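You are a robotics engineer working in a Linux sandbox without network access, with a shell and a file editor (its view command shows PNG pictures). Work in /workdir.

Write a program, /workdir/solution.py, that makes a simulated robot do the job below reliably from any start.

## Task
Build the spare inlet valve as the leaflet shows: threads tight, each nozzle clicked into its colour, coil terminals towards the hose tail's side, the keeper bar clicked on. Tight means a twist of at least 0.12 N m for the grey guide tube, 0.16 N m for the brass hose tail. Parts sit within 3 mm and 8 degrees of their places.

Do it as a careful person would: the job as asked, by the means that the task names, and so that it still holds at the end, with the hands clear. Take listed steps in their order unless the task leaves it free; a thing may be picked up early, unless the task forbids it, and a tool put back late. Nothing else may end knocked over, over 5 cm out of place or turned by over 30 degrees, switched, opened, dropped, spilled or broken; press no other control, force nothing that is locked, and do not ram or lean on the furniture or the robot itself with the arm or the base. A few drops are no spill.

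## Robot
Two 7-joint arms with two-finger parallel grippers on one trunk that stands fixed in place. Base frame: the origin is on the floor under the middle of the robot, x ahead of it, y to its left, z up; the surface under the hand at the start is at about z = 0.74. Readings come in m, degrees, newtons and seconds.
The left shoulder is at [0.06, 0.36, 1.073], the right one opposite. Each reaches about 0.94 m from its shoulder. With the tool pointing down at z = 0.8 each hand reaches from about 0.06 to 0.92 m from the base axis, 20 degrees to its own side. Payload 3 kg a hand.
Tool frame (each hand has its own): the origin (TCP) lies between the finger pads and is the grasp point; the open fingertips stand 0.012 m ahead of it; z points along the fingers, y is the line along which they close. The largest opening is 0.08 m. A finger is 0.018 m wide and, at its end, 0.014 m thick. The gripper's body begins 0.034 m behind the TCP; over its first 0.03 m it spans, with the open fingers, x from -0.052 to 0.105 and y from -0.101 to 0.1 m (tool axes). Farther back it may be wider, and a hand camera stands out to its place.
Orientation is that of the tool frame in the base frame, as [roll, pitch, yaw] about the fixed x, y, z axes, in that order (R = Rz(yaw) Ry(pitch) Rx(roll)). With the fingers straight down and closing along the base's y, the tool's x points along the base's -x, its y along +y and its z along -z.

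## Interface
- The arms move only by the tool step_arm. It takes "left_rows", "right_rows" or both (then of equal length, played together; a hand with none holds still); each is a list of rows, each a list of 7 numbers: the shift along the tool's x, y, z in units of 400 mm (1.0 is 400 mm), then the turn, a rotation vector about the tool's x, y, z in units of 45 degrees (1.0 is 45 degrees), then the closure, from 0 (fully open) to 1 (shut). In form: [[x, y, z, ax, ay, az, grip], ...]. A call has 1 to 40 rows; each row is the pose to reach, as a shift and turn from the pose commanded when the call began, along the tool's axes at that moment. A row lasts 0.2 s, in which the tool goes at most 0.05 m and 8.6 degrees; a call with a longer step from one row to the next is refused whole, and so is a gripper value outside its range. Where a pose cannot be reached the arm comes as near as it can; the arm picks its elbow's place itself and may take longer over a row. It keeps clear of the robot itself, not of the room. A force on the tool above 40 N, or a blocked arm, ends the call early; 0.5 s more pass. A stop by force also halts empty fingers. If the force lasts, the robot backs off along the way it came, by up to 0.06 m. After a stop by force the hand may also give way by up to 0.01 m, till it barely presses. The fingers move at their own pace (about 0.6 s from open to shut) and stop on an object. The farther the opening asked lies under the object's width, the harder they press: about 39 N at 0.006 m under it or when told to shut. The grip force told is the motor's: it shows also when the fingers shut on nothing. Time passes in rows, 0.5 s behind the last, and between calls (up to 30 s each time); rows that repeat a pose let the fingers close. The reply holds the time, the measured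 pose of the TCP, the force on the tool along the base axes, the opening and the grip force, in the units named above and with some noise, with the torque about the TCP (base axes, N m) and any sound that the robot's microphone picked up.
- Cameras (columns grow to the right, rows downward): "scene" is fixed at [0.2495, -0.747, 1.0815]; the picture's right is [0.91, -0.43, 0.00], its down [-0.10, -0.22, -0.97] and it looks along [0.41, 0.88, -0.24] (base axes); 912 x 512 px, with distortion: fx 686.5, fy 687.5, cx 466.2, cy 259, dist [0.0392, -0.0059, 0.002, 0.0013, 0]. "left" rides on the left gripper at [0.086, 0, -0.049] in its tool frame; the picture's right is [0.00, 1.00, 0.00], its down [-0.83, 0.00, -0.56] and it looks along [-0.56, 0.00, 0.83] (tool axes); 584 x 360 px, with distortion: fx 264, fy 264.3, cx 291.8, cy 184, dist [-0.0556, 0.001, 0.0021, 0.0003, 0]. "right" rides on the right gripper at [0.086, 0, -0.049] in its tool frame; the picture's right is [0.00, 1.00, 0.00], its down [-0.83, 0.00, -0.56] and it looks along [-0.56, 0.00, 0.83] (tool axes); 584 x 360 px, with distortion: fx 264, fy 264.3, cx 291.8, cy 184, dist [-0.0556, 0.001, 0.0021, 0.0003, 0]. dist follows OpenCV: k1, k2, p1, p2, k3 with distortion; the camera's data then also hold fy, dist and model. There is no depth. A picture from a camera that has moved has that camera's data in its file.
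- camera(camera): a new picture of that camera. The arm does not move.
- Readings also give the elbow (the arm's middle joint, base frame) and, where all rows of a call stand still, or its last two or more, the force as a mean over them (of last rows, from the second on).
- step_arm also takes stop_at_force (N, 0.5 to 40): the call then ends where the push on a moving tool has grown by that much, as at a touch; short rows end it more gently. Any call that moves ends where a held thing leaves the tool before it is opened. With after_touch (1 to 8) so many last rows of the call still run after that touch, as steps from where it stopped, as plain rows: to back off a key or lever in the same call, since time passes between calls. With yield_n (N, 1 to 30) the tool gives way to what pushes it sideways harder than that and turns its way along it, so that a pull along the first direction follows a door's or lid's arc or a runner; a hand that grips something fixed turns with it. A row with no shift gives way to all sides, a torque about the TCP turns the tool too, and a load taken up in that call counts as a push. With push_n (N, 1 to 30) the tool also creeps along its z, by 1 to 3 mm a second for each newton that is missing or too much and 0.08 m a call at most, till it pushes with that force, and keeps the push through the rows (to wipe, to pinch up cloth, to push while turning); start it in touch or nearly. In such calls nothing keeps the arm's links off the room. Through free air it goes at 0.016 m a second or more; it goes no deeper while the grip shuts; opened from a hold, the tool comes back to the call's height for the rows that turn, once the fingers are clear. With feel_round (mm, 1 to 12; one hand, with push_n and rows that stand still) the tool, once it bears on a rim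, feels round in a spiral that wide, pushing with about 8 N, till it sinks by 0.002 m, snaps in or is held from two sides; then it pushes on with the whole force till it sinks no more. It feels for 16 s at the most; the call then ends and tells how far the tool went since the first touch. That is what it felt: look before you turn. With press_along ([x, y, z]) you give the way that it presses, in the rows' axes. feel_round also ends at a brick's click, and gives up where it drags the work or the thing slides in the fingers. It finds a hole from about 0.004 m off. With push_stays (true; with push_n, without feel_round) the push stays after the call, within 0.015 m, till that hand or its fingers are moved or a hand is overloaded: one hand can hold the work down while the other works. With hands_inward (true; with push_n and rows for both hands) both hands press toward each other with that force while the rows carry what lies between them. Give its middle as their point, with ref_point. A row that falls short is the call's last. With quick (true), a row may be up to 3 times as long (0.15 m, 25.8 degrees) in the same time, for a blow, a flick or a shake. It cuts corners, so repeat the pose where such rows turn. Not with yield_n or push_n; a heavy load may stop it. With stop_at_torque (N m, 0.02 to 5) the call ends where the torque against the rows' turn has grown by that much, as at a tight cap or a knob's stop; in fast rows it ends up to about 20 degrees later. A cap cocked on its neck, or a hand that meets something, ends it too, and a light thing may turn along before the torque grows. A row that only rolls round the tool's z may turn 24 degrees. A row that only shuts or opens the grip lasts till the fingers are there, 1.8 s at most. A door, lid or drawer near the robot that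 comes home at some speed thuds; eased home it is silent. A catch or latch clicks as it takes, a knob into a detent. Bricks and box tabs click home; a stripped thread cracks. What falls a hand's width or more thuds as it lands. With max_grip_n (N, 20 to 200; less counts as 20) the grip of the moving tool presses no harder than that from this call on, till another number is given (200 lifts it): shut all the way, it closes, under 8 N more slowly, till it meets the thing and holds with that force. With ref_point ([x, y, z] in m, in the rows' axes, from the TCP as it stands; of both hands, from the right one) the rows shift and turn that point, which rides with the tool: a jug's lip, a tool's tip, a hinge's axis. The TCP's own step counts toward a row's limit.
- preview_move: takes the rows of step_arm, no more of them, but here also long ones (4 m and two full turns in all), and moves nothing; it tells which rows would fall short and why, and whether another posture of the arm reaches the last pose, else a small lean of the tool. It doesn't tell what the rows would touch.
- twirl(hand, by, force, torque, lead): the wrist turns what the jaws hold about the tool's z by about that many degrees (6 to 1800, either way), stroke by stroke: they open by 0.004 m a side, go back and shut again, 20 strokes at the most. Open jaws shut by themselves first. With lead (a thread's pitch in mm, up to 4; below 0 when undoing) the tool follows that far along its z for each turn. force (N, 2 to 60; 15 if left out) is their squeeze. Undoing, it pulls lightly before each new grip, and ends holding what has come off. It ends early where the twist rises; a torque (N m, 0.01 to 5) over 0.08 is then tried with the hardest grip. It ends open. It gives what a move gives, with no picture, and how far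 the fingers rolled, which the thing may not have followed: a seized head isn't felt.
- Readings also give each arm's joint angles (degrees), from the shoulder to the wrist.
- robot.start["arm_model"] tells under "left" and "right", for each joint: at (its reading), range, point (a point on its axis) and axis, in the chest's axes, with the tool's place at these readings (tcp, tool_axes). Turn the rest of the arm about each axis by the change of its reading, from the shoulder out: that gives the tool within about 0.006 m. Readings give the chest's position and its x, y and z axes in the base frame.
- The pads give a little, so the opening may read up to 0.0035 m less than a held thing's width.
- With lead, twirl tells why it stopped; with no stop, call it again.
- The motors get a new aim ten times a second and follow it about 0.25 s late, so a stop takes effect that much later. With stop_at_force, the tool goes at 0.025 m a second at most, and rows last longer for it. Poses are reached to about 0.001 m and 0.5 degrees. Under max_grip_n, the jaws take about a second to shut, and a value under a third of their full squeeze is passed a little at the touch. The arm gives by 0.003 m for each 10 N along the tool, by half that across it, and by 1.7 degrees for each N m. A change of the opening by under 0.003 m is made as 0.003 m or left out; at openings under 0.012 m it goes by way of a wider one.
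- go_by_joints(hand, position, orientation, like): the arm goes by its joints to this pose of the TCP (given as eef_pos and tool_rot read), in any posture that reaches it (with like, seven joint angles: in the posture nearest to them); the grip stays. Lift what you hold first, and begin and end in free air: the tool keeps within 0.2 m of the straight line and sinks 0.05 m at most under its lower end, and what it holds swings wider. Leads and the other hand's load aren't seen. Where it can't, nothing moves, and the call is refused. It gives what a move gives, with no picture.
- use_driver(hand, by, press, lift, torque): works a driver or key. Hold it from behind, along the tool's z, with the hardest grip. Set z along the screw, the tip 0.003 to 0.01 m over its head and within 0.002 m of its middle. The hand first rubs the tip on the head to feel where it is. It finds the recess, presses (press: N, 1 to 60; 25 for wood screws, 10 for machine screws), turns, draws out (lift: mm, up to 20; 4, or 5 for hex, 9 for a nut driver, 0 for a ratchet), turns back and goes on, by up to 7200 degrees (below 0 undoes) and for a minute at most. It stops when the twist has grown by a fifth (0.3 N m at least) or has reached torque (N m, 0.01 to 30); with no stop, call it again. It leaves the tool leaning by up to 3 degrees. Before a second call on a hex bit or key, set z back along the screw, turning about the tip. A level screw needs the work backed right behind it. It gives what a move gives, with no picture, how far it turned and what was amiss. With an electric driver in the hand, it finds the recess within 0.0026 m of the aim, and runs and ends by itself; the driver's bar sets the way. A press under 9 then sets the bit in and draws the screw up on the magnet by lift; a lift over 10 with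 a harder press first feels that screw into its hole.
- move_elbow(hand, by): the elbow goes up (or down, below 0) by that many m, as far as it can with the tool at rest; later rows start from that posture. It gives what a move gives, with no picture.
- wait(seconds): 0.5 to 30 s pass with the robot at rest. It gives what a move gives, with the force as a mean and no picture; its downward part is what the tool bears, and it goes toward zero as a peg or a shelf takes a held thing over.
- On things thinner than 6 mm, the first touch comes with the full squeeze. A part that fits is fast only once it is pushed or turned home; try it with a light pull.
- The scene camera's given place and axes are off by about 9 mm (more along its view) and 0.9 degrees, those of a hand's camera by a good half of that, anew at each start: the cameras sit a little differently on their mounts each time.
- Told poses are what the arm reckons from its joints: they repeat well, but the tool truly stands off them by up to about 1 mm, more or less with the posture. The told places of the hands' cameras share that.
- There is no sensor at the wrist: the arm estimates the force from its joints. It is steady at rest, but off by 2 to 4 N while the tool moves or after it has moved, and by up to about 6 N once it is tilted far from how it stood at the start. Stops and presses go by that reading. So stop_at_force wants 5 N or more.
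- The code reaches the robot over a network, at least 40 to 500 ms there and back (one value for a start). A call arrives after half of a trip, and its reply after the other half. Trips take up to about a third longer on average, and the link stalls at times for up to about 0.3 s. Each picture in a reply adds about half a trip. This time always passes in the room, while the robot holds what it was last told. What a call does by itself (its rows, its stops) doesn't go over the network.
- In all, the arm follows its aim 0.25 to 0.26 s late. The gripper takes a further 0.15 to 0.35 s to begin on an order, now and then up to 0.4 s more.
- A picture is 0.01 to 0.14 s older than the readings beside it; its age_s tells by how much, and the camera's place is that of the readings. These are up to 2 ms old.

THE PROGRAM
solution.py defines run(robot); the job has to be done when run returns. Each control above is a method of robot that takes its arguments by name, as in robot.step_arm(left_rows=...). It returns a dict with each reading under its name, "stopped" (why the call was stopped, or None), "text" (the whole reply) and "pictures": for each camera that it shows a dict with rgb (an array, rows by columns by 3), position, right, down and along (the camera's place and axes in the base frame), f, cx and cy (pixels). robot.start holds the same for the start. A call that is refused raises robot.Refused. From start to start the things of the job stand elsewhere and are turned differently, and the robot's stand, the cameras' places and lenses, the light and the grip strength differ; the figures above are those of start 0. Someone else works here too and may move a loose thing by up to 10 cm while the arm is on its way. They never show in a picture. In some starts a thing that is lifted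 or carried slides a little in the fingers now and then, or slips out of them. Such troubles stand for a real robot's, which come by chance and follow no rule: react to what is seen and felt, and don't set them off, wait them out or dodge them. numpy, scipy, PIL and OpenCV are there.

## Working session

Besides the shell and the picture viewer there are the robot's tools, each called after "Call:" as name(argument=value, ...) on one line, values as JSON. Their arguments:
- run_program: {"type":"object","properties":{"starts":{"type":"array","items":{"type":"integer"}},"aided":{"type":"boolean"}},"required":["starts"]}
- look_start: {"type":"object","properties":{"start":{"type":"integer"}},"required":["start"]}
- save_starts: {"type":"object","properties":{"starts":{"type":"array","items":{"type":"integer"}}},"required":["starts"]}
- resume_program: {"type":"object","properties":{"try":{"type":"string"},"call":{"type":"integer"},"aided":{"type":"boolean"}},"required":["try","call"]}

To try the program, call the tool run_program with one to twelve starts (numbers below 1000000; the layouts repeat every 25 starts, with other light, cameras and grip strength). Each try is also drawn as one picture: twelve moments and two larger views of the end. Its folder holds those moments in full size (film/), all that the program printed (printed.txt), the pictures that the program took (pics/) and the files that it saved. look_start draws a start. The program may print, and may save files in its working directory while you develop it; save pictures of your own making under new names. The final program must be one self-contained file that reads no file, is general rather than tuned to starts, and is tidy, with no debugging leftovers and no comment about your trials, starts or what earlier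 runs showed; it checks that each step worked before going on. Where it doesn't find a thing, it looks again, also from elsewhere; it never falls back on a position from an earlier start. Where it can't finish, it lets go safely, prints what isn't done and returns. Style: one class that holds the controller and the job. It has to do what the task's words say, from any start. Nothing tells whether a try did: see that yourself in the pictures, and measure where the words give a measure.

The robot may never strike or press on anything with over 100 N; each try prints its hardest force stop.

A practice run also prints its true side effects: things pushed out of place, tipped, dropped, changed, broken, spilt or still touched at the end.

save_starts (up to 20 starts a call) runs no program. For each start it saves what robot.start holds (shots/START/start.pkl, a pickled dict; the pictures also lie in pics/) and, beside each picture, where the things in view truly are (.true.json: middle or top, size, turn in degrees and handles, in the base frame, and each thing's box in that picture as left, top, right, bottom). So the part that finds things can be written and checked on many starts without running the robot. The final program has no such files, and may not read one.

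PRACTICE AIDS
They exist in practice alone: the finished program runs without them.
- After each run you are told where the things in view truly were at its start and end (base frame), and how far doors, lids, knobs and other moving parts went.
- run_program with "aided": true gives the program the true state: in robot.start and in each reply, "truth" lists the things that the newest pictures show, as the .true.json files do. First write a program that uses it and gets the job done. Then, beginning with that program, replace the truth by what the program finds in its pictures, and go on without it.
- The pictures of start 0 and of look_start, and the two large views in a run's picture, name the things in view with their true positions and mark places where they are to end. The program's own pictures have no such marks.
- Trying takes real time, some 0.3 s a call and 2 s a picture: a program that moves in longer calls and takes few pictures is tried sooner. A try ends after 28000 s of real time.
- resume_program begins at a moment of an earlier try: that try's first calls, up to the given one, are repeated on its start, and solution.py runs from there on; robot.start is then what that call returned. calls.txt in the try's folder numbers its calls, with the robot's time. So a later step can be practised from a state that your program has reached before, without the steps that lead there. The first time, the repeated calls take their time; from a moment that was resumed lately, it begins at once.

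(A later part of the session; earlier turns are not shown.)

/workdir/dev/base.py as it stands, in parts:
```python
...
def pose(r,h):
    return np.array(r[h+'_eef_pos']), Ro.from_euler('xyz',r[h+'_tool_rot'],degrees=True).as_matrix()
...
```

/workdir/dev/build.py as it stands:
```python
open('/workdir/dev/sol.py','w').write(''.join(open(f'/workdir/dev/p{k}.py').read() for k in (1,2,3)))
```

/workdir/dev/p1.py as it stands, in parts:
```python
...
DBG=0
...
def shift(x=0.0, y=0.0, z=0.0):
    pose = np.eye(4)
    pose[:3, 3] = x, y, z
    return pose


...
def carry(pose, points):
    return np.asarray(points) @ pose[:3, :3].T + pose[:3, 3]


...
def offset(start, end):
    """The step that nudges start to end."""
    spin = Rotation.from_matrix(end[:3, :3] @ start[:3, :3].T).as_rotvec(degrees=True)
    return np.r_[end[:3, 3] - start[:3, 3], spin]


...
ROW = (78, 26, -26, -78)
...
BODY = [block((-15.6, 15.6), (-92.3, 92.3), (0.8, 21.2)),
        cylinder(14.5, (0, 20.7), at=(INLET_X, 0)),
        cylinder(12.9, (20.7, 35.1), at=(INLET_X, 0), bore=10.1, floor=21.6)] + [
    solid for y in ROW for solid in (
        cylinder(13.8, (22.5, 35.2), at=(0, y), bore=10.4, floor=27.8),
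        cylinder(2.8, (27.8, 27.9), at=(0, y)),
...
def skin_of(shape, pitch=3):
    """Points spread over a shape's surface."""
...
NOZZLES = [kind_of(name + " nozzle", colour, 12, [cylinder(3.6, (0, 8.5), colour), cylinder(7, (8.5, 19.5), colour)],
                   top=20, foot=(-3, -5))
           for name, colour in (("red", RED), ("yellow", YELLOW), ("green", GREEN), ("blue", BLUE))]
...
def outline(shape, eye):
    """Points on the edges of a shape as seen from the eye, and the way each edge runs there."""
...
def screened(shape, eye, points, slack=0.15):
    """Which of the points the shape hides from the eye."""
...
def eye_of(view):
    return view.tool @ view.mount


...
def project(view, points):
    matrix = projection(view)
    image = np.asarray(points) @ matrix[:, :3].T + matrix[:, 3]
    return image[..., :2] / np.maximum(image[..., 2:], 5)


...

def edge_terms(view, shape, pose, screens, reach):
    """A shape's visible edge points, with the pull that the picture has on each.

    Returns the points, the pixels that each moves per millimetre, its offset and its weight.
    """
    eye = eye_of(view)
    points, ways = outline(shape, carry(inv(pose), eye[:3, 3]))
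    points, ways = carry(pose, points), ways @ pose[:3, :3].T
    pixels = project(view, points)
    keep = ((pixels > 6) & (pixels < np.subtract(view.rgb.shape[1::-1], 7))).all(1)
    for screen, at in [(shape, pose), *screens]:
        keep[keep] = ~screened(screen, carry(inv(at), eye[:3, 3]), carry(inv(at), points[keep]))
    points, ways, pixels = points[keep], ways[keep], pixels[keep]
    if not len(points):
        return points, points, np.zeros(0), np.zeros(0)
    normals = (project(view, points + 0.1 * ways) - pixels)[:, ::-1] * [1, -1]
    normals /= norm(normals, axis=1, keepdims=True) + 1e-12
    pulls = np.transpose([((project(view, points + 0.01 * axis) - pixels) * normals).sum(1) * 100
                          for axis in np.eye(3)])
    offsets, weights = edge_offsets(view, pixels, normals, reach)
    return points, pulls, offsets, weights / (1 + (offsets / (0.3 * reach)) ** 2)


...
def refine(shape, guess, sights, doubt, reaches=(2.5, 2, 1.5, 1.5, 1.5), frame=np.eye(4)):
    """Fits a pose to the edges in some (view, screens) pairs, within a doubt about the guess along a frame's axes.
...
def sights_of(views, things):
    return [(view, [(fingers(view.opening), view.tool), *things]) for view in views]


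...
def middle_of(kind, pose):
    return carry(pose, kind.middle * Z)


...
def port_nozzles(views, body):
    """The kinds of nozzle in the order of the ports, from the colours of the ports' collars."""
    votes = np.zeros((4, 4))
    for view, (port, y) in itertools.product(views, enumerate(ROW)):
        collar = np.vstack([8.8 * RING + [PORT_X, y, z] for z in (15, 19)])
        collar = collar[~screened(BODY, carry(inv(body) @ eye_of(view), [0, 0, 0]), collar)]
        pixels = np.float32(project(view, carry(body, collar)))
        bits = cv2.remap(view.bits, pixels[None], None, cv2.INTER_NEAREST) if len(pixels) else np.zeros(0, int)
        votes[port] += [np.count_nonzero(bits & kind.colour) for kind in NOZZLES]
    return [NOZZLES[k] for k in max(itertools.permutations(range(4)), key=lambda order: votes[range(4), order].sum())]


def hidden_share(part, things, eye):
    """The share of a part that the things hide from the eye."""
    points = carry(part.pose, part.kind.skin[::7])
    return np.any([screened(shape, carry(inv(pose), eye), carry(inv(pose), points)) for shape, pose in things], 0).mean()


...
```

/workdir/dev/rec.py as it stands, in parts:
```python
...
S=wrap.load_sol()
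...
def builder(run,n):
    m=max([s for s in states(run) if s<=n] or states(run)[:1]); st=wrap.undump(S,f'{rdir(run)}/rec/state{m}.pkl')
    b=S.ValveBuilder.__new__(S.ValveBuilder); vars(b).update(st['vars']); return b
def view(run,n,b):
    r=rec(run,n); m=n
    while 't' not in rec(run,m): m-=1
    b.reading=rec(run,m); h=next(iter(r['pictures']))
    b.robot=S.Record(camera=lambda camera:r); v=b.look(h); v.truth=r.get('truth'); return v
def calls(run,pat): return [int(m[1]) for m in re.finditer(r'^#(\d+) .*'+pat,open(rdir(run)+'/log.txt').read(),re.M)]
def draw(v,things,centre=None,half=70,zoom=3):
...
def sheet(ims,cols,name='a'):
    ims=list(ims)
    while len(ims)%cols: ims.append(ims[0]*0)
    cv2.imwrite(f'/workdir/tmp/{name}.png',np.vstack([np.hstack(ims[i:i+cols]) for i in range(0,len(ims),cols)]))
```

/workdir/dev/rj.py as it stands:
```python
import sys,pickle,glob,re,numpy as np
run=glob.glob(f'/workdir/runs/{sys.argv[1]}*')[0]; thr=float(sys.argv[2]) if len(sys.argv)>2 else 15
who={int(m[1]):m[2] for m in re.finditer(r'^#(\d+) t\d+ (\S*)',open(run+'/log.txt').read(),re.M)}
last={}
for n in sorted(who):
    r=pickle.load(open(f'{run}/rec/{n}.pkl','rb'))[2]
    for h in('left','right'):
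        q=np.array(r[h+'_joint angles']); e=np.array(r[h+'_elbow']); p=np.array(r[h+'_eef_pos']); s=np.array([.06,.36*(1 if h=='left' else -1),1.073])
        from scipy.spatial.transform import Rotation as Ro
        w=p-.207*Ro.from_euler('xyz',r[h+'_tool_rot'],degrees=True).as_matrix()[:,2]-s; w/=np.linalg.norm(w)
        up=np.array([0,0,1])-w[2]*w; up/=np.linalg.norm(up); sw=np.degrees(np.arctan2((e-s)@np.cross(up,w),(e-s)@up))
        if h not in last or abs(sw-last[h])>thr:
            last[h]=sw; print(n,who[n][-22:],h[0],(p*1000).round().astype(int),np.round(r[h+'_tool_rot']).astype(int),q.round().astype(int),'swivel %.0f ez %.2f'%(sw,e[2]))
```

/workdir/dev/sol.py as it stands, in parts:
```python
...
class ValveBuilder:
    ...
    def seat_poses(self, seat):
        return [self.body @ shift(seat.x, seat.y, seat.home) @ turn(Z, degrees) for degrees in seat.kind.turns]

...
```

View /workdir/runs/014_start0/film.png

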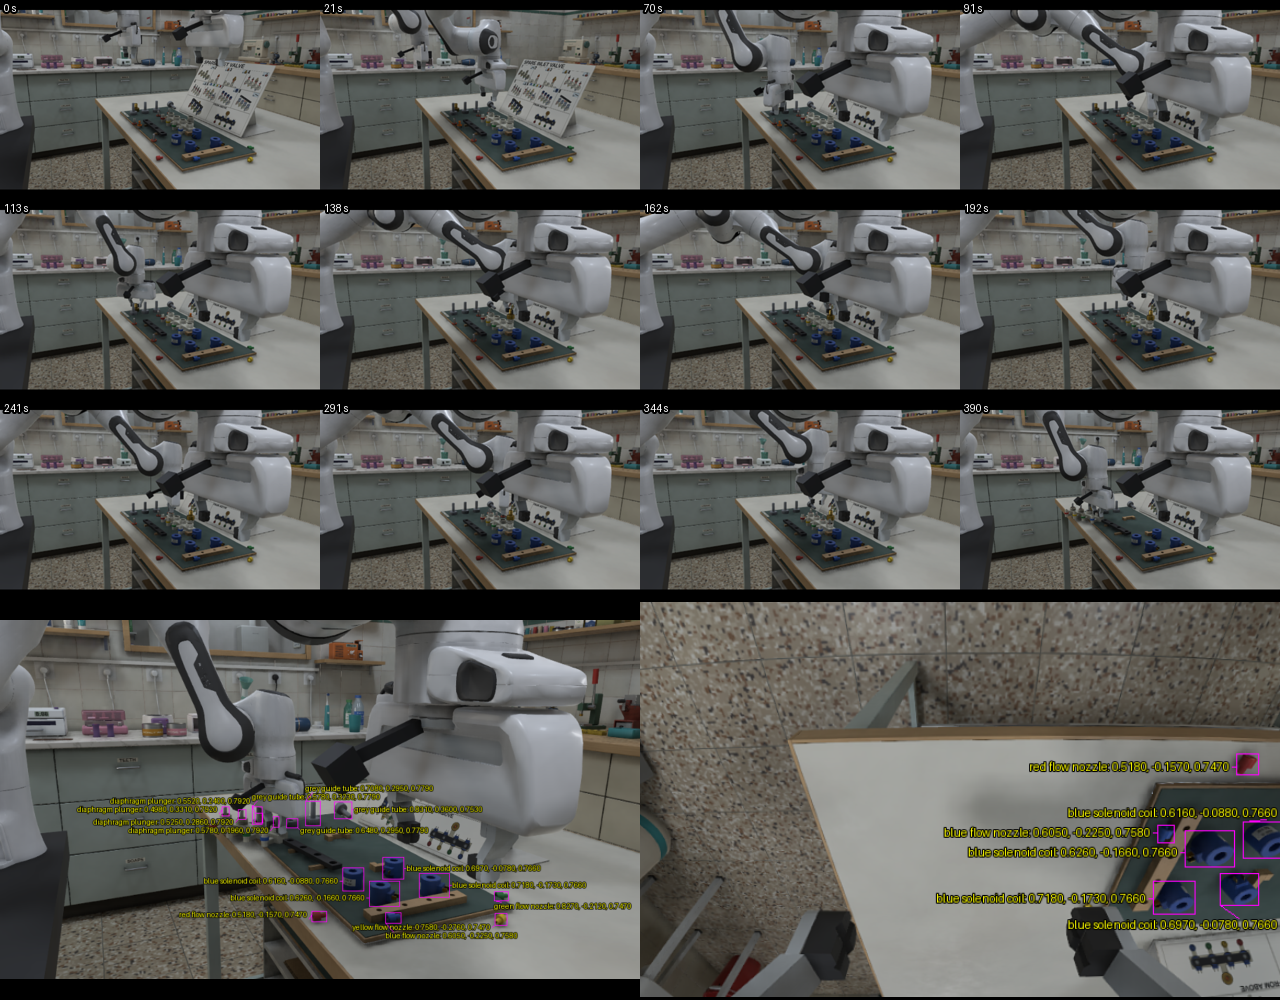

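```bash
cd /workdir; cat > dev/lg.sh <<'E'
#!/bin/bash
# lg.sh RUN [pattern] : non-call lines of the log (plus calls that match pattern), compacted
f=$(ls -d /workdir/runs/$1*|head -1)/log.txt
grep -E "^[^#0-9]${2:+|$2}" $f | sed -E "s/stopped in row [0-9]+ \((left|right) hand\): //g; s/the force on the tool changed[^[]*/force /; s/; the commanded pose is now the measured one//g; s/, 'force .*//; s/\['force .*//; s/ real [0-9]+ cpu [0-9]+//; s/=== advance/=/; s/([0-9]\.[0-9])[0-9]([] ])/\1\2/g; s/-0\. /0 /g; s/([0-9])\. /\1 /g; s/ +/ /g; s/\[ /[/g; s/ \]/]/g" | cut -c1-${W:-190} | awk '/^(=|#|Mis|review|The|end|halt)/{printf "\n%s",$0;next}{printf " | %s",$0}END{print ""}'
E
dev/lg.sh 014_start1; dev/lg.sh 014_start2; dev/lg.sh 014_start3
```

```text
 | leaflet 38.38 | body right [758.4 -39.9 751.4] 0.55 | body left [758.3 -40.1 750.6] 0.53 | missing []
= strainer state26 | inspect 0.8 0.4 [0.6 0.5 0.0 0 0 0] [] | route strainer [628.7 81.4 751.0] 0.0 4.2 right seat | in hand [0.0 -0.1 -0.2 -0.0 -2.6 0] 0.9 0.46 | foot 22.6 22 | foot 22.6 22
review strainer [-0.8 -0.0 -1.1 0.1 0.9 0] 1.2 0.6 0.52
= hose tail state45 | inspect 0.8 0.3 [0.2 -0.0 0 0 0 0] [] | route hose tail [668.4 244.8 750.9] 0.0 5.4 left seat | in hand [1.4 -0.0 -0.2 0.0 2.7 -0.0] 0.9 0.4 | foot 29.1 29 | foot 29.1 23.3 | strokes right 135 15.0 | twist 1350 [0.4 0.1 0.1] | twist 1485 [0.3 0.0 0.1]
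review hose tail [-0.2 0.5 0.2 0.0 0.9 0] 0.6 0.7 0.36
= plunger state112 | inspect 0.9 0.4 [0.3 0.6 -0.0 0 0 120.0] [] | route plunger [681.4 30.2 751.0] 0.0 0.2 left seat | in hand [0.0 -0.0 -0.1 0.0 -0.2 0] 0.9 0.37 | foot 28.3 28 | foot 28.3 28
= plunger state126 | inspect 0.9 0.5 [0.6 0.0 0.0 0 0 0.2] [] | route plunger [859.3 140.1 751.0] 0.0 4.0 left seat | in hand [-0.2 -0.0 0.2 0.0 -0.7 -0.0] 0.9 0.47 | foot 28.4 28 | foot 28.4 28
= plunger state138 | inspect 0.9 0.5 [0.2 0.4 0.1 -0.2 -0.2 0.8] [] | route plunger [571.2 80.4 751.0] 105.4 0.5 left handover seat | handover [717.8 19.5 825.2] [-0.8 -0.2 1.4 -0.5 -0.5 -1.8] 0.8 0.37 | in hand [-0.1 -0.3 0 -0.1 0.1 0] 0.9 0.39 | foot 28.6 28 | foot 28.6 28
= plunger state162 | inspect 0.9 0.5 [0.4 0.9 0.2 -0.4 -0.5 1.6] [] | route plunger [579.7 -52.2 750.9] 105.1 6.0 right handover seat | handover [777.8 -10.7 848.9] [-0.5 -0.0 1.5 0 0.5 -0.0] 0.9 0.46 | in hand [-0.6 0.0 0.4 0.0 -0.5 0] 0.9 0.43 | foot 28.3 28 | foot 28.3 28
review plunger [-0.8 -0.6 3.0 0.3 0.6 0] 3.2 0.8 0.35
The plunger does not sit right.
review plunger [-0.4 -0.1 5.0 0.0 0.3 0] 5.0 0.8 0.32
The plunger does not sit right.
review plunger [0.4 -0.2 2.3 -1.1 -1.5 0] 2.3 0.8 0.32
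review plunger [-0.7 -0.5 4.8 -1.3 -0.2 0] 4.8 0.7 0.34
The plunger does not sit right.
= plunger state193 | inspect 0.6 0.4 [-0.4 1.4 6.7 39.0 149.3 -4.1] [] | route plunger [756.8 38.7 788.9] 154.8 22.2 left rough 
Mishap: the plunger slipped in the left hand. | MISHAP at 202 | missing []
= plunger state218 | inspect 0.9 0.2 [-0.3 0.0 -0.2 -0.1 0.7 0.1] [] | route plunger [703.7 36.8 784.2] 13.6 13.4 left 
= plunger state229
Mishap: the plunger is not where it was. | MISHAP at 233 | missing []
= plunger state247 | inspect 0.9 0.4 [0.6 0.0 0.0 0 0 0] [] | route plunger [624.6 128.8 751.0] 0.0 12.3 left 
= plunger state258 | inspect 0.8 0.3 [0.0 0.1 0.6 -6.8 -19.4 87.9] [] | route plunger [678.1 82.1 785.4] 8.7 13.1 left 
Mishap: the left hand did not get where it was sent (None). | MISHAP at 267
Mishap: the left hand did not get where it was sent (None). | MISHAP at 269
Mishap: the left hand did not get where it was sent (None). | MISHAP at 271
halt
end 271 755.1 1091.22
 | leaflet 50.53 | body right [657.8 -39.3 750.5] 0.56 | body left [657.7 -39.6 750.9] 0.55 | missing []
= strainer state26 | inspect 0.9 0.4 [0.2 0 0.0 0 0 179.9] [] | route strainer [498.0 17.0 750.7] 0.0 0.5 left seat | in hand [0.0 0.0 -1.6 -0.0 -1.4 0] 0.8 0.46 | foot 23.9 22 | foot 23.9 22
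review strainer [-0.3 -0.1 -1.1 0.8 1.5 0] 1.2 0.6 0.57
= hose tail state44 | inspect 0.8 0.3 [0.0 -0.2 0.0 0 0 -120.0] [] | route hose tail [525.4 238.9 750.7] 0.0 0.3 left seat | in hand [-0.1 0.0 -1.3 -0.0 -2.2 0] 0.9 0.4 | foot 30.1 29 | foot 30.1 23.3 | strokes left 180 0.0 | twist 1260 [0.2 0.1 0.4]
review hose tail [0 -0.5 -0.7 -1.1 -0.6 0] 0.7 0.8 0.42
= plunger state91 | inspect 0.9 0.5 [0.3 -0.1 0.0 0 0 0] [] | route plunger [683.1 257.1 750.7] 0.0 0.3 left seat | in hand [0.2 -0.0 -0.8 0.0 -0.0 0] 0.9 0.39 | foot 28.9 28 | foot 28.9 28
= plunger state103 | inspect 0.9 0.4 [0.3 -0.1 0 0 0 0] [] | route plunger [493.8 130.0 750.7] 0.0 0.3 left seat | in hand [0.3 0.0 -1.3 0.0 -0.2 0] 0.9 0.49 | foot 29.5 28 | foot 29.5 28
= plunger state115 | inspect 0.9 0.4 [0.2 -0.2 0 0 0 -89.2] [] | route plunger [506.9 -112.8 750.7] 0.0 0.3 left seat | in hand [0.2 -0.1 -0.8 -0.0 -0.0 0] 0.9 0.43 | foot 28.7 28 | foot 28.7 28
= plunger state127 | inspect 0.9 0.5 [0.1 -0.4 -0.2 0 -0.6 0.0] [] | route plunger [776.9 -84 751.7] 107.7 0.3 right handover seat | handover [738.4 -69.9 821.2] [-0.0 0.3 3.4 0.1 -3.4 0.6] 0.9 0.49 | in hand [0.2 0.0 -0.9 0.0 -1.5 0] 0.9 0.46 | foot 34.7 28 | foot 27.8 28 | foot 27.8 28
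review plunger [0.1 -1.1 0.2 -0.4 1.6 0] 1.1 0.7 0.42
review plunger [-0.3 -0.1 -0.2 1.6 1.0 0] 0.4 0.8 0.45
review plunger [-0.3 -1.1 5.2 -1.1 0.7 0] 5.3 0.8 0.38
The plunger does not sit right.
review plunger [-0.4 -0.2 5.5 2.1 0.5 0] 5.5 0.7 0.37
The plunger does not sit right.
= plunger state161 | inspect 0.8 0.3 [0.3 -0.2 -0.2 0.2 -1.7 0.0] [] | route plunger [657.7 -14.8 783.7] 1.3 0.5 left seat | in hand [0.3 0.2 3.8 -0.0 0.4 0] 0.9 0.45 | foot 29.4 28 | foot 29.4 28
= plunger state173 | inspect 0.8 0.3 [-0.2 0.5 0.1 -0.5 -2.9 89.9] [] | route plunger [657.1 -65.2 784.3] 0.9 0.4 left seat | in hand [0.3 -0.0 4.2 0.0 -0.0 0] 0.9 0.5 | foot 35.0 28 | foot 30.5 28 | in hand [0.1 0.0 4.2 0.0 0.9 0] 0.8 0.26 | foot 31.7 28 | foot 24.8 28 | foot 24.8 28
review plunger [0.5 -0.2 3.5 0.1 -1.6 0] 3.6 0.8 0.35
The plunger does not sit right.
review plunger [-0.2 0.1 0.0 0.0 0.0 0] 0.2 0.8 0.44
review plunger [0.1 0.4 6.0 0.0 -0.4 0] 6.0 0.8 0.39
The plunger does not sit right.
review plunger [3.0 -2.0 5.4 0.5 -1.1 0] 6.5 0.6 0.2
The plunger does not sit right.
= plunger state199 | inspect 0.7 0.3 [-1.8 -0.3 5.7 -1.9 -17.5 45.9] [] | route plunger [656.6 -118.0 788.1] 18.4 4.3 left seat | in hand [-0.1 -0.1 -1.2 -0.0 -0.3 0] 0.6 0.22 | foot 43.6 28 | foot 33.9 28 | in hand [-0.0 -0.0 -5.6 -0.0 0.3 0] 1.0 0.11 | foot 42.3 28 | foot 40.2 28 | in hand [0.0 -0.0 3.6 -0.0 1.1 0] 0.7 0.24 | foot 37.0 28 | foot 36.4 28
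Mishap: the plunger did not go into its seat. | MISHAP at 226 | missing []
= plunger state243 | inspect 0.9 0.3 [0.8 -0.2 -2.0 -1.9 -4.5 -1.9] [] | route plunger [507.5 114.3 761.7] 105.3 6.3 left handover seat | handover [717.8 170.9 812.5] [-0.3 -0.2 -1.1 -0.4 2.6 -1.8] 0.9 0.39 | in hand [-0.1 0.1 -0.1 0.0 3.4 0] 0.9 0.3 | foot 47.6 28 | foot 43.8 28 | in hand [-0.3 0.0 -1.8 -0.0 -0.1 0] 0.9 0.38 | foot 46.0 28 | foot 43.0 28 | in hand [-0.3 -0.0 -3.5 -0.0 1.2 0] 0.9 0.26 | foot 46.6 28 | foot 35.7 28
Mishap: the plunger did not go into its seat. | MISHAP at 283 | missing []
= plunger state301 | inspect 0.9 0.4 [0.1 0.8 -0.2 -9.8 -11.6 -54.6] [] | route plunger [525.9 115.1 753.9] 19.1 2.0 right seat | in hand [0.1 0.0 -0.6 -0.0 -0.7 0] 0.9 0.53 | foot 34.9 28 | foot 28.7 28 | foot 28.7 28
= plunger state316 | inspect 0.9 0.4 [-0.2 0.4 0.0 0 0 0.6] [] | route plunger [515.5 102.6 750.8] 0.0 12.2 right 
= plunger state326 | inspect 0.9 0.4 [-0.0 0.3 1.5 2.4 4.2 0.3] [] | route plunger [655.0 -63.2 789.3] 84.7 15.9 right rough 
= plunger state336 | inspect 0.9 0.4 [0.1 -0.6 0.0 0 0 0] [] | route plunger [522.8 109.8 750.7] 0.0 0.2 right seat | in hand [0.2 0.0 -1.1 -0.0 -0.1 0] 0.9 0.56 | foot 35.4 28 | foot 28.8 28 | foot 28.8 28
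= plunger state351 | inspect 0.9 0.4 [5.0 2.8 1.4 -11.7 20.1 0.3] [] | route plunger [525.9 182.2 762.9] 108.0 0.2 right handover seat | handover [717.3 170.4 821.5] [1.9 0.5 1.1 -0.0 -0.0 -0.1] 0.9 0.48 | in hand [-0.1 0.0 -0.7 -0.0 -2.3 0] 0.9 0.38 | foot 28.4 28 | foot 28.4 28
review plunger [-0.4 -0.1 -0.0 0.3 -0.0 0] 0.4 0.8 0.43
review plunger [-1.2 -0.3 5.5 -2.3 -0.0 0] 5.6 0.8 0.37
The plunger does not sit right.
review plunger [-0.2 0.3 3.5 -0.8 -1.4 0] 3.5 0.8 0.32
The plunger does not sit right.
review plunger [-1.2 0.1 6.0 1.1 -0.1 0] 6.1 0.7 0.39
The plunger does not sit right.
= plunger state383 | inspect 0.8 0.3 [0.2 0.4 0.3 3.5 2.5 -60.1] [] | route plunger [656.7 -13.3 784.6] 3.7 0.9 left seat | in hand [0.4 -0.1 3.5 -0.0 0.6 0] 1.0 0.38 | foot 29.6 28 | foot 29.6 28
= plunger state395
Mishap: the plunger is not where it was. | MISHAP at 399 | missing []
= plunger state413 | inspect 0.7 0.3 [1.7 -2.0 1.8 2.2 9.5 -147.5] [] | route plunger [658.4 -66.4 785.8] 9.8 1.4 right seat | in hand [-0.0 0.0 4.6 0.0 1.2 0] 0.9 0.39 | foot 38.4 28 | foot 32.2 28 | in hand [0.2 0.0 -7.4 -0.0 1.4 0] 0.9 0.31 | foot 43.3 28 | foot 37.4 28 | in hand [0.0 -0.0 -4.8 0.0 0.1 0] 0.8 0.3 | foot 46.6 28 | foot 37.7 28
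Mishap: the plunger did not go into its seat. | MISHAP at 441 | missing []
= plunger state458 | inspect 0.6 0.4 [0.8 -0.3 3.0 -1.0 173.9 2.4] [] | route plunger [658.1 -117.5 786.3] 168.3 21.7 right rough 
Mishap: the right hand did not get where it was sent (the force on the tool passed its limit at 58 N (the readings are from after the stop)). | MISHAP at 468
halt
end 468 1150.0 1876.43
 | leaflet 53.93 | body right [657.9 109.6 750.8] 0.51 | body left [657.5 110.5 751.0] 0.54 | missing []
= strainer state26 | inspect 0.8 0.4 [0.4 -0.6 0.0 0 0 0.0] [] | route strainer [565.6 254.3 750.9] 0.0 0.6 left seat | in hand [0.1 0.0 1.1 0.0 -1.2 0] 0.9 0.49 | foot 22.7 22 | foot 22.7 22
review strainer [-0.8 0.8 -1.6 0.2 1.0 0] 1.9 0.6 0.58
= hose tail state44 | inspect 0.8 0.3 [1.1 0.3 0.0 0 0 0] [] | route hose tail [541.3 441.9 739.9] 0.0 0.3 left seat | in hand [0.5 -0.0 1.5 -0.0 -1.4 0] 0.9 0.44 | foot 29.6 29 | foot 29.6 23.3 | strokes left 180 0.0 | twist 1260 [0.3 0.1 0.1]
review hose tail [-0.3 0.6 -0.2 0.0 0.8 0] 0.7 0.8 0.42
= plunger state90 | inspect 0.9 0.5 [0.5 0.0 -0.0 0 0 -59.9] [] | route plunger [533.5 297.2 750.9] 0.0 0.4 left seat | in hand [0.2 0.0 -1.2 0.0 -0.7 0] 0.9 0.4 | foot 35.6 28 | foot 29.2 28 | foot 29.2 28
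= plunger state104 | inspect 0.9 0.5 [0.2 -0.6 0.0 0 0 1.0] [] | route plunger [597.4 270.3 750.9] 0.0 0.3 left seat | in hand [0.3 0.1 -1.2 0.0 -0.3 0] 1.0 0.48 | foot 28.6 28 | foot 28.6 28
= plunger state116 | inspect 0.9 0.5 [0.7 -0.3 0.0 0 0 90.6] [] | route plunger [724.5 333.3 750.9] 0.0 0.2 left seat | in hand [0.0 0 -0.3 0.0 -0.0 0] 0.9 0.5 | foot 34.6 28 | foot 28.2 28 | foot 28.2 28
= plunger state130 | inspect 0.9 0.6 [-0.2 0.0 3.2 0.9 1.4 2.6] [] | route plunger [783.7 175.4 752.1] 108.2 0.2 left handover seat | handover [737.5 140.3 821.8] [-1.2 1.2 2.5 0.2 -0.6 0.8] 0.8 0.25 | in hand [0.0 -0.1 0.2 -0.0 0.7 0] 0.9 0.41 | foot 35.8 28 | foot 29.4 28 | foot 29.4 28
review plunger [-0.3 -0.3 -0.7 -0.3 0.2 0] 0.8 0.8 0.43
review plunger [0.2 -0.3 4.1 -0.8 -1.8 0] 4.1 0.7 0.28
The plunger does not sit right.
review plunger [0.0 0.0 5.0 1.1 0.8 0] 5.0 0.7 0.37
The plunger does not sit right.
review plunger [-0.5 0.0 5.1 1.1 -0.2 0] 5.1 0.7 0.33
The plunger does not sit right.
= plunger state163 | inspect 0.7 0.3 [-0.8 0.8 0.6 0.1 2.7 -0.0] [] | route plunger [657.0 188.6 783.8] 1.1 0.4 left seat | in hand [0.1 -0.1 4.4 -0.0 -0.4 0] 1.0 0.47 | foot 34.0 28 | foot 28.3 28 | foot 28.3 28
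= plunger state179 | inspect 0.8 0.3 [-0.9 1.0 0.6 9.5 2.9 0.3] [] | route plunger [656.8 137.1 784.6] 11.4 1.7 left seat | in hand [0.3 0.3 2.9 0.0 0.0 0] 0.9 0.34 | foot 37.0 28 | foot 30.6 28 | in hand [0.0 -0.2 0.8 -0.0 0.8 0] 0.9 0.33 | foot 35.6 28 | foot 30.0 28 | foot 30.0 28
= plunger state201 | inspect 0.8 0.3 [0.0 0.8 0.5 0.1 0.1 0] [] | route plunger [657.2 85.0 784.5] 1.3 0.5 left seat | in hand [0.1 -0.1 4.8 -0.0 -0.1 0] 0.9 0.48 | foot 34.2 28 | foot 28.7 28 | foot 28.7 28
review plunger [0.5 -0.2 -0.6 -1.1 1.0 0] 0.8 0.7 0.48
review plunger [-0.3 -0.4 -0.2 -0.1 -0.8 0] 0.6 0.8 0.48
review plunger [-0.2 -0.3 4.9 -0.8 -0.0 0] 4.9 0.7 0.36
The plunger does not sit right.
review plunger [-0.4 -0.0 5.5 0.6 0.4 0] 5.5 0.8 0.38
The plunger does not sit right.
= plunger state221 | inspect 0.7 0.3 [-0.2 0.0 0.4 1.4 1.3 -0.0] [] | route plunger [657.1 135.8 784.3] 1.4 0.5 left seat | in hand [0.0 0.0 3.3 0.0 -0.5 0] 0.9 0.46 | foot 34.4 28 | foot 30.4 28 | foot 30.4 28
= plunger state235 | inspect 0.8 0.3 [0.0 -0.0 -0.3 0.8 0.3 0] [] | route plunger [657.3 84.0 784.1] 1.6 0.5 left seat | in hand [-0.0 -0.0 4.3 0.0 -1.1 0] 0.9 0.49 | foot 29.0 28 | foot 29.0 28
review plunger [0.7 -0.0 1.9 -0.1 -0.6 0] 2.0 0.8 0.38
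review plunger [-0.8 -0.4 0.5 1.5 1.7 0] 1.0 0.8 0.37
review plunger [-0.6 -0.4 5.3 -0.8 -1.0 0] 5.4 0.7 0.35
The plunger does not sit right.
review plunger [-0.7 0.0 5.5 0.1 0.3 0] 5.5 0.7 0.4
The plunger does not sit right.
= plunger state253 | inspect 0.7 0.3 [-0.1 0.4 0.1 2.3 1.9 0.0] [] | route plunger [656.9 136.0 784.4] 1.7 0.6 left seat | in hand [0.4 -0.1 3.5 -0.0 1.7 0] 1.0 0.35 | foot 29.3 28 | foot 29.3 28
= plunger state265 | inspect 0.8 0.3 [0.1 0.4 0.1 1.8 -0.1 -0.0] [] | route plunger [657.0 84.6 784.6] 1.9 0.6 left seat | in hand [-0.0 0.0 5.3 0.0 -0.1 0] 0.9 0.51 | foot 28.9 28 | foot 28.9 28
review plunger [0.8 0.0 1.7 0.1 -1.1 0] 1.8 0.8 0.39
review plunger [-0.6 -0.2 0.6 0.5 1.1 0] 0.9 0.8 0.4
review plunger [-0.2 0.2 4.9 -0.5 0.1 0] 4.9 0.8 0.34
The plunger does not sit right.
review plunger [-0.1 0.4 4.9 -0.2 0.5 0] 4.9 0.8 0.35
The plunger does not sit right.
= plunger state283 | inspect 0.8 0.4 [-0.3 -0.1 0.7 0.7 1.2 -0.0] [] | route plunger [657.1 136.2 784.6] 1.3 0.5 left seat | in hand [-0.0 -0.3 4.6 -0.0 -0.4 0] 0.9 0.38 | foot 34.7 28 | foot 28.6 28 | foot 28.6 28
= plunger state297 | inspect 0.8 0.3 [0 0.0 0.7 1.7 -0.5 59.9] [] | route plunger [657.5 84.6 784.5] 1.2 0.5 left seat | in hand [0.0 -0.0 4.8 0.0 0.3 0] 0.9 0.49 | foot 34.4 28 | foot 29.1 28 | foot 29.1 28
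review plunger [0.5 0.5 3.0 1.6 -1.4 0] 3.1 0.8 0.36
The plunger does not sit right.
review plunger [-1.1 -0.2 0.8 0.9 1.9 0] 1.3 0.8 0.44
review plunger [-1.0 0.3 4.9 0.3 0.0 0] 5.0 0.7 0.37
The plunger does not sit right.
review plunger [-0.4 0.6 5.3 0.5 -0.7 0] 5.3 0.8 0.36
The plunger does not sit right.
= plunger state317 | inspect 0.7 0.3 [3.0 1.2 -0.4 12.5 -11.2 -43.8] [] | route plunger [661.4 33.9 781.5] 18.5 4.3 left seat
Mishap: the left hand did not get where it was sent (None). | MISHAP at 327 | missing []
= plunger state344 | inspect 0.9 0.4 [0.2 -0.1 0.0 0 0 -59.4] [] | route plunger [556 -34.9 750.9] 0.0 2.2 left seat
Mishap: the left hand did not get where it was sent (None). | MISHAP at 354 | missing []
= plunger state371 | inspect 0.9 0.4 [0.0 -1.0 0.0 0 0 -0.0] [] | route plunger [561.4 -39.6 750.9] 0.0 2.4 right seat
Mishap: the right hand did not get where it was sent (None). | MISHAP at 381 | missing []
= plunger state398 | inspect 0.9 0.4 [0.1 -0.8 0.0 0 0 -0.0] [] | route plunger [562.3 -39.5 750.9] 0.0 2.4 right seat
Mishap: the right hand did not get where it was sent (None). | MISHAP at 408 | missing []
= plunger state425 | inspect 0.9 0.4 [-0.1 -0.7 0.0 0 0 60.0] [] | route plunger [562.1 -39.8 750.9] 0.0 2.3 right seat
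Mishap: the right hand did not get where it was sent (None). | MISHAP at 436
halt
end 436 983.5 1451.87
```

```bash
cd /workdir; sed -n '/^#34[4-9]/p;/^#35[0-6]/p' runs/014_start3/log.txt | cut -c1-330; grep -E "review>|valve_views" runs/014_start3/log.txt | grep cam | head -12 | awk '{print $1}' | tr '\n' ' '; python3 dev/rj.py 014_start3 2>&1 | head -3
```

```text
#344 sweep>look cam right
#345 t745 park>travel>follow R[17] 480.1,-470.6,959.6 F0,-1,-1 Tz0.07 w80.0/0
#346 t749 inspect>travel>follow L[10] 554.9,-34.8,815.3 F1,3,4 Tz0.05 w31.7/0
#347 transfer>inspect>look cam left
#348 t753 inspect>travel>follow L[14] 555.3,-34.7,818.0 F1,2,2 Tz0.01 w31.7/0
#349 transfer>inspect>look cam left
#350 t756 reach_for>move>follow L[2] 556.4,-34.6,806.2 F0,3,4 Tz0.05 w17.6/0
#351 t758 transfer>reach_for>feel L[8] 555.8,-35.4,777.9 F0,1,3 Tz0.37 w17.6/0 {'stop_at_force': 8}
#352 t759 reach_for>close_on>grip L[1] 556.4,-35.1,778.0 F0,2,2 Tz0.03 w6.7/34
#353 t765 insert>travel>follow L[27] 658.7,135.4,832.5 F-2,2,18 Tz0.13 w6.7/35
#354 t766 insert>travel>follow L[1] 658.7,135.3,832.5 F-2,2,17 Tz0.15 w6.7/35
#355 t772 set_down>travel>follow L[25] 562.6,-39.5,790.2 F1,1,2 Tz-0.07 w6.7/34
#356 t774 clear_hands>set_down>feel L[9] 562.4,-39.7,778.0 F-0,1,3 Tz0.04 w6.7/35 {'stop_at_force': 6} STOP stopped in row 9 (left hand): the force on the tool changed by as much as was asked; the commanded pose now lies on the row's line, as far along as the tool got
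#15 #17 #19 #22 #24 #26 #40 #42 #44 #86 #88 #90 1 survey>sweep l [519 220 989] [-180    0 -180] [  7  -5  10 138   1  48  16] swivel -1 ez 1.40
1 survey>sweep r [ 520 -220  990] [ 180    0 -180] [ 14  -5   3 138   0  48  17] swivel 0 ez 1.40
58 assemble>screw>roll l [710 110 814] [-180    0   30] [  -6   52   34   89  -35   50 -110] swivel 30 ez 1.22
```

```bash
cd /workdir/dev; cat > t_rev.py <<'E'
from rec import *
run=sys.argv[1]; c=calls(run,'review>.*cam|#X') or calls(run,'valve_views>tour>look'); 
c=calls(run,'valve_views>tour>look')[6:]; k=int(sys.argv[2]); c=c[3*k:3*k+3]; print(c)
b=builder(run,c[0]); V=[view(run,n,b) for n in c]
ims=[]
for v in V:
    for y in S.ROW:
        P=b.body@S.shift(0,y,28); ims.append(draw(v,[(S.PLUNGER.shape,P)] if y==26 else [],S.middle_of(S.PLUNGER,P)+[0,0,8],40,4))
sheet(ims,4)
E
python3 t_rev.py 014_start3 2
```

```text
[159, 161, 163]
```

View /workdir/tmp/a.png

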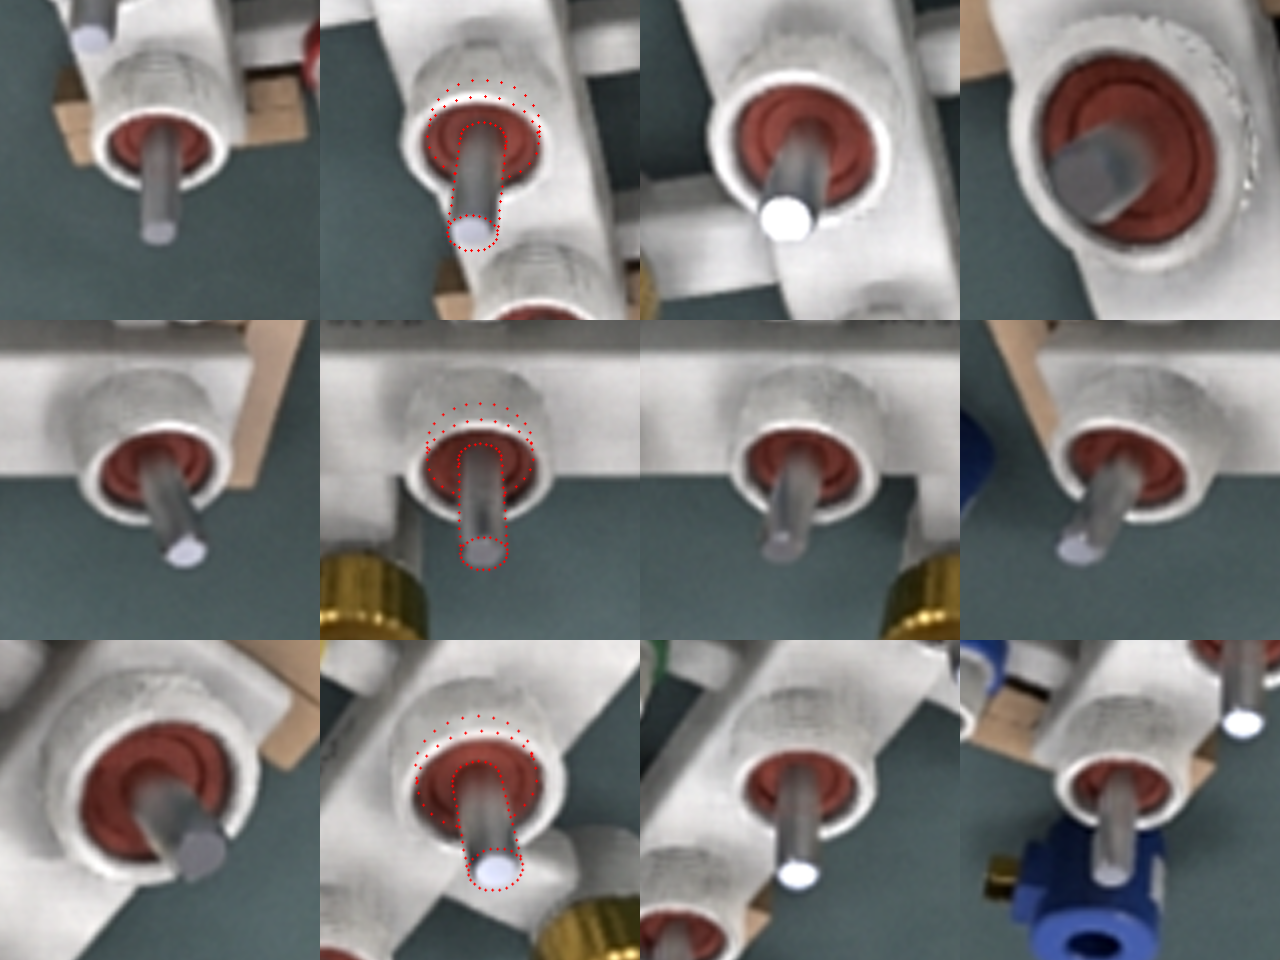

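```bash
cd /workdir; grep -E "twist>|^twist" runs/014_start1/log.txt | cut -c1-110; echo; grep -E "twist>|^twist" runs/014_start2/log.txt | cut -c1-110; grep -E "^#17[0-3] " runs/014_start0/log.txt | cut -c1-140; grep -E "screw>roll" runs/014_start1/log.txt | cut -c1-110 | awk '{print $6,$7,$8}' | tr '\n' ';'
```

```text
#91 t277 screw>twist>roll R[6] 810.4,-41.0,808.7 F-0,2,1 Tz0.46 w17.0/31
#92 t279 screw>twist>grip R[1] 810.6,-40.3,808.8 F-0,1,2 Tz0.03 w24.0/0
#93 t282 screw>twist>roll R[6] 810.3,-41.0,809.3 F-2,-1,3 Tz0.16 w16.5/31
#94 t283 screw>twist>grip R[1] 810.3,-39.9,809.4 F-1,1,1 Tz0.04 w24.5/0
#95 t286 screw>twist>roll R[6] 809.8,-41.1,809.5 F-2,-3,2 Tz0.15 w15.6/31
#96 t288 screw>twist>grip R[1] 810.5,-39.8,809.5 F-1,2,3 Tz0.01 w23.6/0
twist 1350 [0.43 0.12 0.14]
#101 t302 screw>twist>roll R[6] 810.2,-40.3,809.7 F0,2,2 Tz0.29 w16.7/31
#102 t304 screw>twist>grip R[1] 810.0,-40.3,809.3 F-0,2,2 Tz-0.02 w23.6/0
#103 t306 screw>twist>roll R[6] 809.9,-41.1,809.5 F-2,-1,4 Tz0.09 w16.3/31
#104 t308 screw>twist>grip R[1] 809.7,-40.3,809.5 F-0,2,1 Tz0.06 w24.3/0
#105 t310 screw>twist>roll R[6] 810.0,-41.1,809.8 F-2,-2,4 Tz0.24 w15.6/31
#106 t312 screw>twist>grip R[1] 809.7,-40.2,808.9 F-1,2,2 Tz0.09 w23.6/0
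twist 1485 [0.31 0.03 0.15]

#80 t179 screw>twist>roll L[6] 709.7,-39.6,809.0 F1,-4,0 Tz0.42 w16.8/32
#81 t180 screw>twist>grip L[1] 709.8,-39.5,809.0 F-0,-0,1 Tz0.20 w23.8/0
#82 t182 screw>twist>roll L[6] 709.5,-39.6,809.1 F-1,-1,0 Tz0.28 w15.9/32
#83 t183 screw>twist>grip L[1] 709.5,-39.6,809.1 F-0,-1,0 Tz0.14 w24.0/0
#84 t186 screw>twist>roll L[6] 709.4,-39.4,809.1 F-1,-2,-1 Tz0.68 w16.5/32
#85 t187 screw>twist>grip L[1] 709.5,-39.4,809.1 F-0,-1,-0 Tz0.22 w24.5/0
twist 1260 [0.22 0.14 0.46]
#170 t372 transfer>reach_for>feel L[7] 705.2,-17.4,788.4 F2,-1,1 Tz0.16 w31.6/0 {'stop_at_force': 8}
#171 t374 reach_for>close_on>grip L[1] 705.4,-17.1,788.5 F2,-0,0 Tz0.12 w26.7/39
#172 t380 set_down>travel>follow L[29] 574.7,194.7,787.1 F3,-9,18 Tz-0.01 w26.7/39
#173 t381 set_down>travel>follow L[1] 574.7,194.7,787.1 F3,-9,17 Tz0.02 w26.7/39
F-4,1,2 Tz0.03 w16.0/30;F-0,1,1 Tz0.05 w24.0/0;F-1,3,2 Tz-0.01 w15.6/32;F-1,1,2 Tz-0.07 w23.6/0;F-2,1,3 Tz-0.09 w15.5/31;F-2,3,0 Tz-0.10 w24.5/0;F1,3,2 Tz0.00 w15.6/32;F0,3,3 Tz-0.04 w23.6/0;F-0,0,1 Tz-0.11 w15.5/31;F-0,2,3 Tz0.05 w24.5/0;F-2,1,2 Tz0.16 w15.6/31;F-1,2,2 Tz-0.01 w23.6/0;F-1,1,1 Tz-0.26 w15.5/31;F-0,2,2 Tz0.09 w24.5/0;F-3,1,2 Tz0.19 w16.0/31;F-1,2,1 Tz0.13 w24.0/0;F-2,2,3 Tz0.09 w16.0/31;F-1,1,1 Tz0.12 w24.0/0;F-5,0,5 Tz0.20 w16.0/31;F-0,1,1 Tz0.25 w24.0/0;F-2,2,5 Tz0.25 w16.0/31;F-1,1,2 Tz0.02 w24.0/0;
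```

```bash
cd /workdir/dev; python3 - <<'E'
s=open('p1.py').read()
old=s[s.index("def edge_terms("):s.index("    if not len(points):\n        return points, points")]
new='''def in_sight(view, points, screens):
    """Which of the points are in the picture and hidden by none of the screens."""
    eye, pixels = eye_of(view)[:3, 3], project(view, points)
    keep = ((pixels > 6) & (pixels < np.subtract(view.rgb.shape[1::-1], 7))).all(1)
    for screen, at in screens:
        keep[keep] = ~screened(screen, carry(inv(at), eye), carry(inv(at), points[keep]))
    return keep


def edge_terms(view, shape, pose, screens, reach):
    """A shape's visible edge points, with the pull that the picture has on each.

    Returns the points, the pixels that each moves per millimetre, its offset and its weight.
    """
    points, ways = outline(shape, carry(inv(pose), eye_of(view)[:3, 3]))
    points, ways = carry(pose, points), ways @ pose[:3, :3].T
    keep = in_sight(view, points, [(shape, pose), *screens])
    points, ways, pixels = points[keep], ways[keep], project(view, points[keep])
'''
s=s.replace(old,new)
s=s.replace('''def hidden_share(''','''def share_shown(shape, pose, colour, sights):
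    """The share of a shape's visible points that some (view, screens) pairs show in a colour."""
    points, hits = carry(pose, skin_of([solid for solid in shape if solid.colour & colour], 2)), []
    for view, screens in sights:
        columns, rows = np.int32(np.round(project(view, points[in_sight(view, points, [(shape, pose), *screens])]))).T
        hits += list(view.bits[rows, columns] & colour > 0)
    return sum(hits) / max(len(hits), 1)


def hidden_share(''')
old=s[s.index("    for view, (port, y) in itertools.product(views, enumerate(ROW)):"):s.index("    return [NOZZLES[k] for k in max(")]
s=s.replace("    votes = np.zeros((4, 4))\n"+old,'''    collars, sights = [solid for solid in BODY if solid.colour], sights_of(views, [(BODY, body)])
    votes = np.array([[share_shown([collar], body, kind.colour, sights) for kind in NOZZLES] for collar in collars])
    if DBG: print(votes.diagonal(), np.sort(votes)[:, -2])
''')
open('p1.py','w').write(s)
E
cat > t_rev.py <<'E'
from rec import *
S.DBG=0
for run in sys.argv[1:]:
  C=calls(run,'valve_views>tour>look')
  b=builder(run,C[6]); S.DBG=1; S.port_nozzles([view(run,n,b) for n in C[:6]],b.body); S.DBG=0
  C=C[6:]
  for k in range(len(C)//3):
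    c=C[3*k:3*k+3]; b=builder(run,c[0]); V=[view(run,n,b) for n in c]
    step=next(s for s in b.steps if not all(q.done for q in s))
    seated=[(q.kind.shape,b.seat_poses(q)[0],q) for s in b.steps[:b.steps.index(step)+1] for q in s]
    T={tuple(t['centre']):t for v in V for t in v.truth}
    for sh,P,q in seated[-len(step):]:
        things=[(S.BODY,b.body)]+[(a,p) for a,p,r in seated if r is not q]; sights=S.sights_of(V,things)
        ex=[s for s in sh if q.home+s.high[2]>36]
        out=''
        for rise in (0,3,6):
            f,sup=S.refine(ex,P@S.shift(z=rise),sights,[1,1,2,3,3,1],(3,2.5,2,1.5,1.5,1.5)); o=S.offset(P,f)
            out+=f' | {o[0]:4.1f} {o[1]:4.1f} {o[2]:4.1f} t{S.norm(o[3:5]):.0f} {sup:.2f}'
        t=min(T.values(),key=lambda t:S.norm(np.array(t['centre'])*1e3-P[:3,3]))
        print(c[0],q.kind.name[:4],'%.2f'%S.share_shown(sh,P,q.kind.colour,sights),out,(np.array(t['centre'])*1e3-P[:3,3]).round(),t['tilt'])
E
OMP_NUM_THREADS=1 python3 t_rev.py 014_start0 014_start1 014_start2
```

```text
[0.93 0.96 0.94 0.89] [0. 0. 0. 0.]
41 stra 0.76  | -0.6  1.0 -1.1 t0 0.57 | -0.4  0.7  3.4 t1 0.27 | -0.6  0.8  6.8 t0 0.26 [-0.  1. 14.] 0
87 hose 0.78  | -0.6  0.3  0.1 t0 0.35 | -0.8  0.4  1.6 t1 0.26 |  0.1  0.3  7.2 t1 0.17 [-0.  0. 13.] 0
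147 plun 0.81  | -1.3  0.7 -0.4 t2 0.36 | -1.4  0.6  4.4 t3 0.31 | -1.4  0.6  4.7 t3 0.30 [-1.  0. 13.] 0
147 plun 0.92  | -1.1  0.3 -0.4 t2 0.34 | -0.6  0.7  4.1 t1 0.28 | -0.8  0.4  5.8 t1 0.30 [-0.  0. 13.] 0
147 plun 0.80  |  0.1  0.3 -1.0 t1 0.42 |  0.3  0.3  2.8 t1 0.31 | -0.2  0.8  6.0 t3 0.33 [-0.  0. 13.] 0
147 plun 0.75  | -1.0  0.6 -0.6 t1 0.35 | -0.7  0.8  4.8 t1 0.35 | -0.8  0.7  5.3 t0 0.30 [-1.  0. 13.] 0
[0.9  0.95 0.94 0.85] [0. 0. 0. 0.]
41 stra 0.74  | -0.8  0.0 -1.1 t1 0.57 | -0.5  0.2  3.8 t1 0.33 | -0.5 -0.2  5.8 t1 0.28 [-1. -0. 14.] 0
108 hose 0.79  | -0.3  0.6  0.3 t1 0.36 | -0.1  0.5  0.9 t1 0.34 | -0.4  0.6  5.5 t2 0.20 [-0. -0. 13.] 0
189 plun 0.93  | -0.6 -0.8 -1.4 t1 0.37 | -0.7 -0.6  3.9 t1 0.35 | -0.7 -0.7  5.1 t1 0.28 [-1. -1. 13.] 0
189 plun 0.89  | -0.8 -0.5 -0.4 t1 0.40 | -0.7 -0.5  4.5 t2 0.36 | -0.7 -0.4  5.1 t1 0.36 [-1.  0. 13.] 0
189 plun 0.92  | -0.3 -0.6 -0.6 t2 0.44 |  0.2 -0.3  2.8 t3 0.38 | -0.3 -0.4  6.2 t2 0.36 [-0.  0. 13.] 0
189 plun 0.94  | -0.0 -0.2 -0.8 t1 0.43 |  0.5 -0.1  4.3 t2 0.34 |  0.2 -0.2  4.9 t1 0.34 [ 0.  0. 13.] 0
[0.92 0.95 0.95 0.92] [0. 0. 0. 0.]
40 stra 0.75  | -0.2 -0.5 -1.1 t1 0.60 | -0.2 -0.3  3.6 t1 0.29 | -0.4 -0.2  6.0 t2 0.28 [ 0. -1. 14.] 0
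87 hose 0.78  | -0.5 -0.3  0.0 t1 0.40 | -0.3 -0.3  0.8 t1 0.38 | -0.3 -0.3  6.3 t1 0.21 [ 0. -1. 13.] 0
157 plun 0.87  | -0.5 -0.4 -0.3 t1 0.46 | -0.3 -0.5  4.9 t1 0.37 | -0.7 -0.4  5.9 t1 0.35 [-1. -1. 13.] 0
157 plun 0.79  | -0.2 -1.3 -0.2 t2 0.47 |  0.0 -1.0  4.5 t2 0.33 | -0.3 -1.4  5.4 t2 0.38 [ 0. -2. 13.] 0
157 plun 0.82  | -0.4 -0.4 -0.6 t1 0.50 | -0.0 -0.4  2.1 t1 0.41 | -0.4 -0.3  6.0 t0 0.40 [-1. -1. 13.] 0
157 plun 0.82  | -0.2 -1.4 -0.2 t2 0.41 |  0.4 -1.3  0.7 t2 0.34 |  0.2 -1.3  5.5 t2 0.34 [ 0. -2. 13.] 0
195 plun 0.90  | -0.3  0.1 -0.3 t0 0.45 | -0.5  0.2  4.7 t1 0.38 | -0.5  0.2  5.0 t1 0.38 [ 0. -1. 13.] 0
195 plun 0.93  | -0.1  0.4 -0.5 t1 0.46 | -0.0  0.9  2.0 t1 0.38 |  0.0  0.3  5.5 t1 0.38 [ 0.  0. 13.] 0
195 plun 0.50  | -0.2  0.2 -0.8 t2 0.23 | -0.6  0.0  2.8 t1 0.19 | -0.2  0.4  6.2 t2 0.22 [ 9. -5. 12.] 80
195 plun 0.89  |  0.1 -0.3 -0.7 t0 0.49 |  0.5 -0.3  2.0 t1 0.42 |  0.3 -0.4  5.4 t1 0.35 [ 0. -1. 13.] 0
379 plun 0.94  | -0.7 -0.5 -0.1 t1 0.43 | -0.7 -0.4  5.1 t0 0.37 | -0.6 -0.3  5.3 t0 0.36 [ 0. -1. 13.] 0
379 plun 0.76  | -1.2 -0.3 -0.0 t1 0.44 | -1.2 -0.2  5.0 t2 0.34 | -1.3 -0.2  5.6 t2 0.39 [-1. -1. 13.] 0
379 plun 0.81  | -1.3 -0.3  0.1 t1 0.47 | -0.7  0.1  2.8 t2 0.39 | -1.2  0.1  6.5 t1 0.41 [-1. -1. 13.] 0
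379 plun 0.85  | -0.6  0.5 -0.7 t0 0.41 | -0.4  0.5  4.8 t1 0.35 | -0.4  0.6  5.6 t1 0.36 [-1.  0. 13.] 0
```

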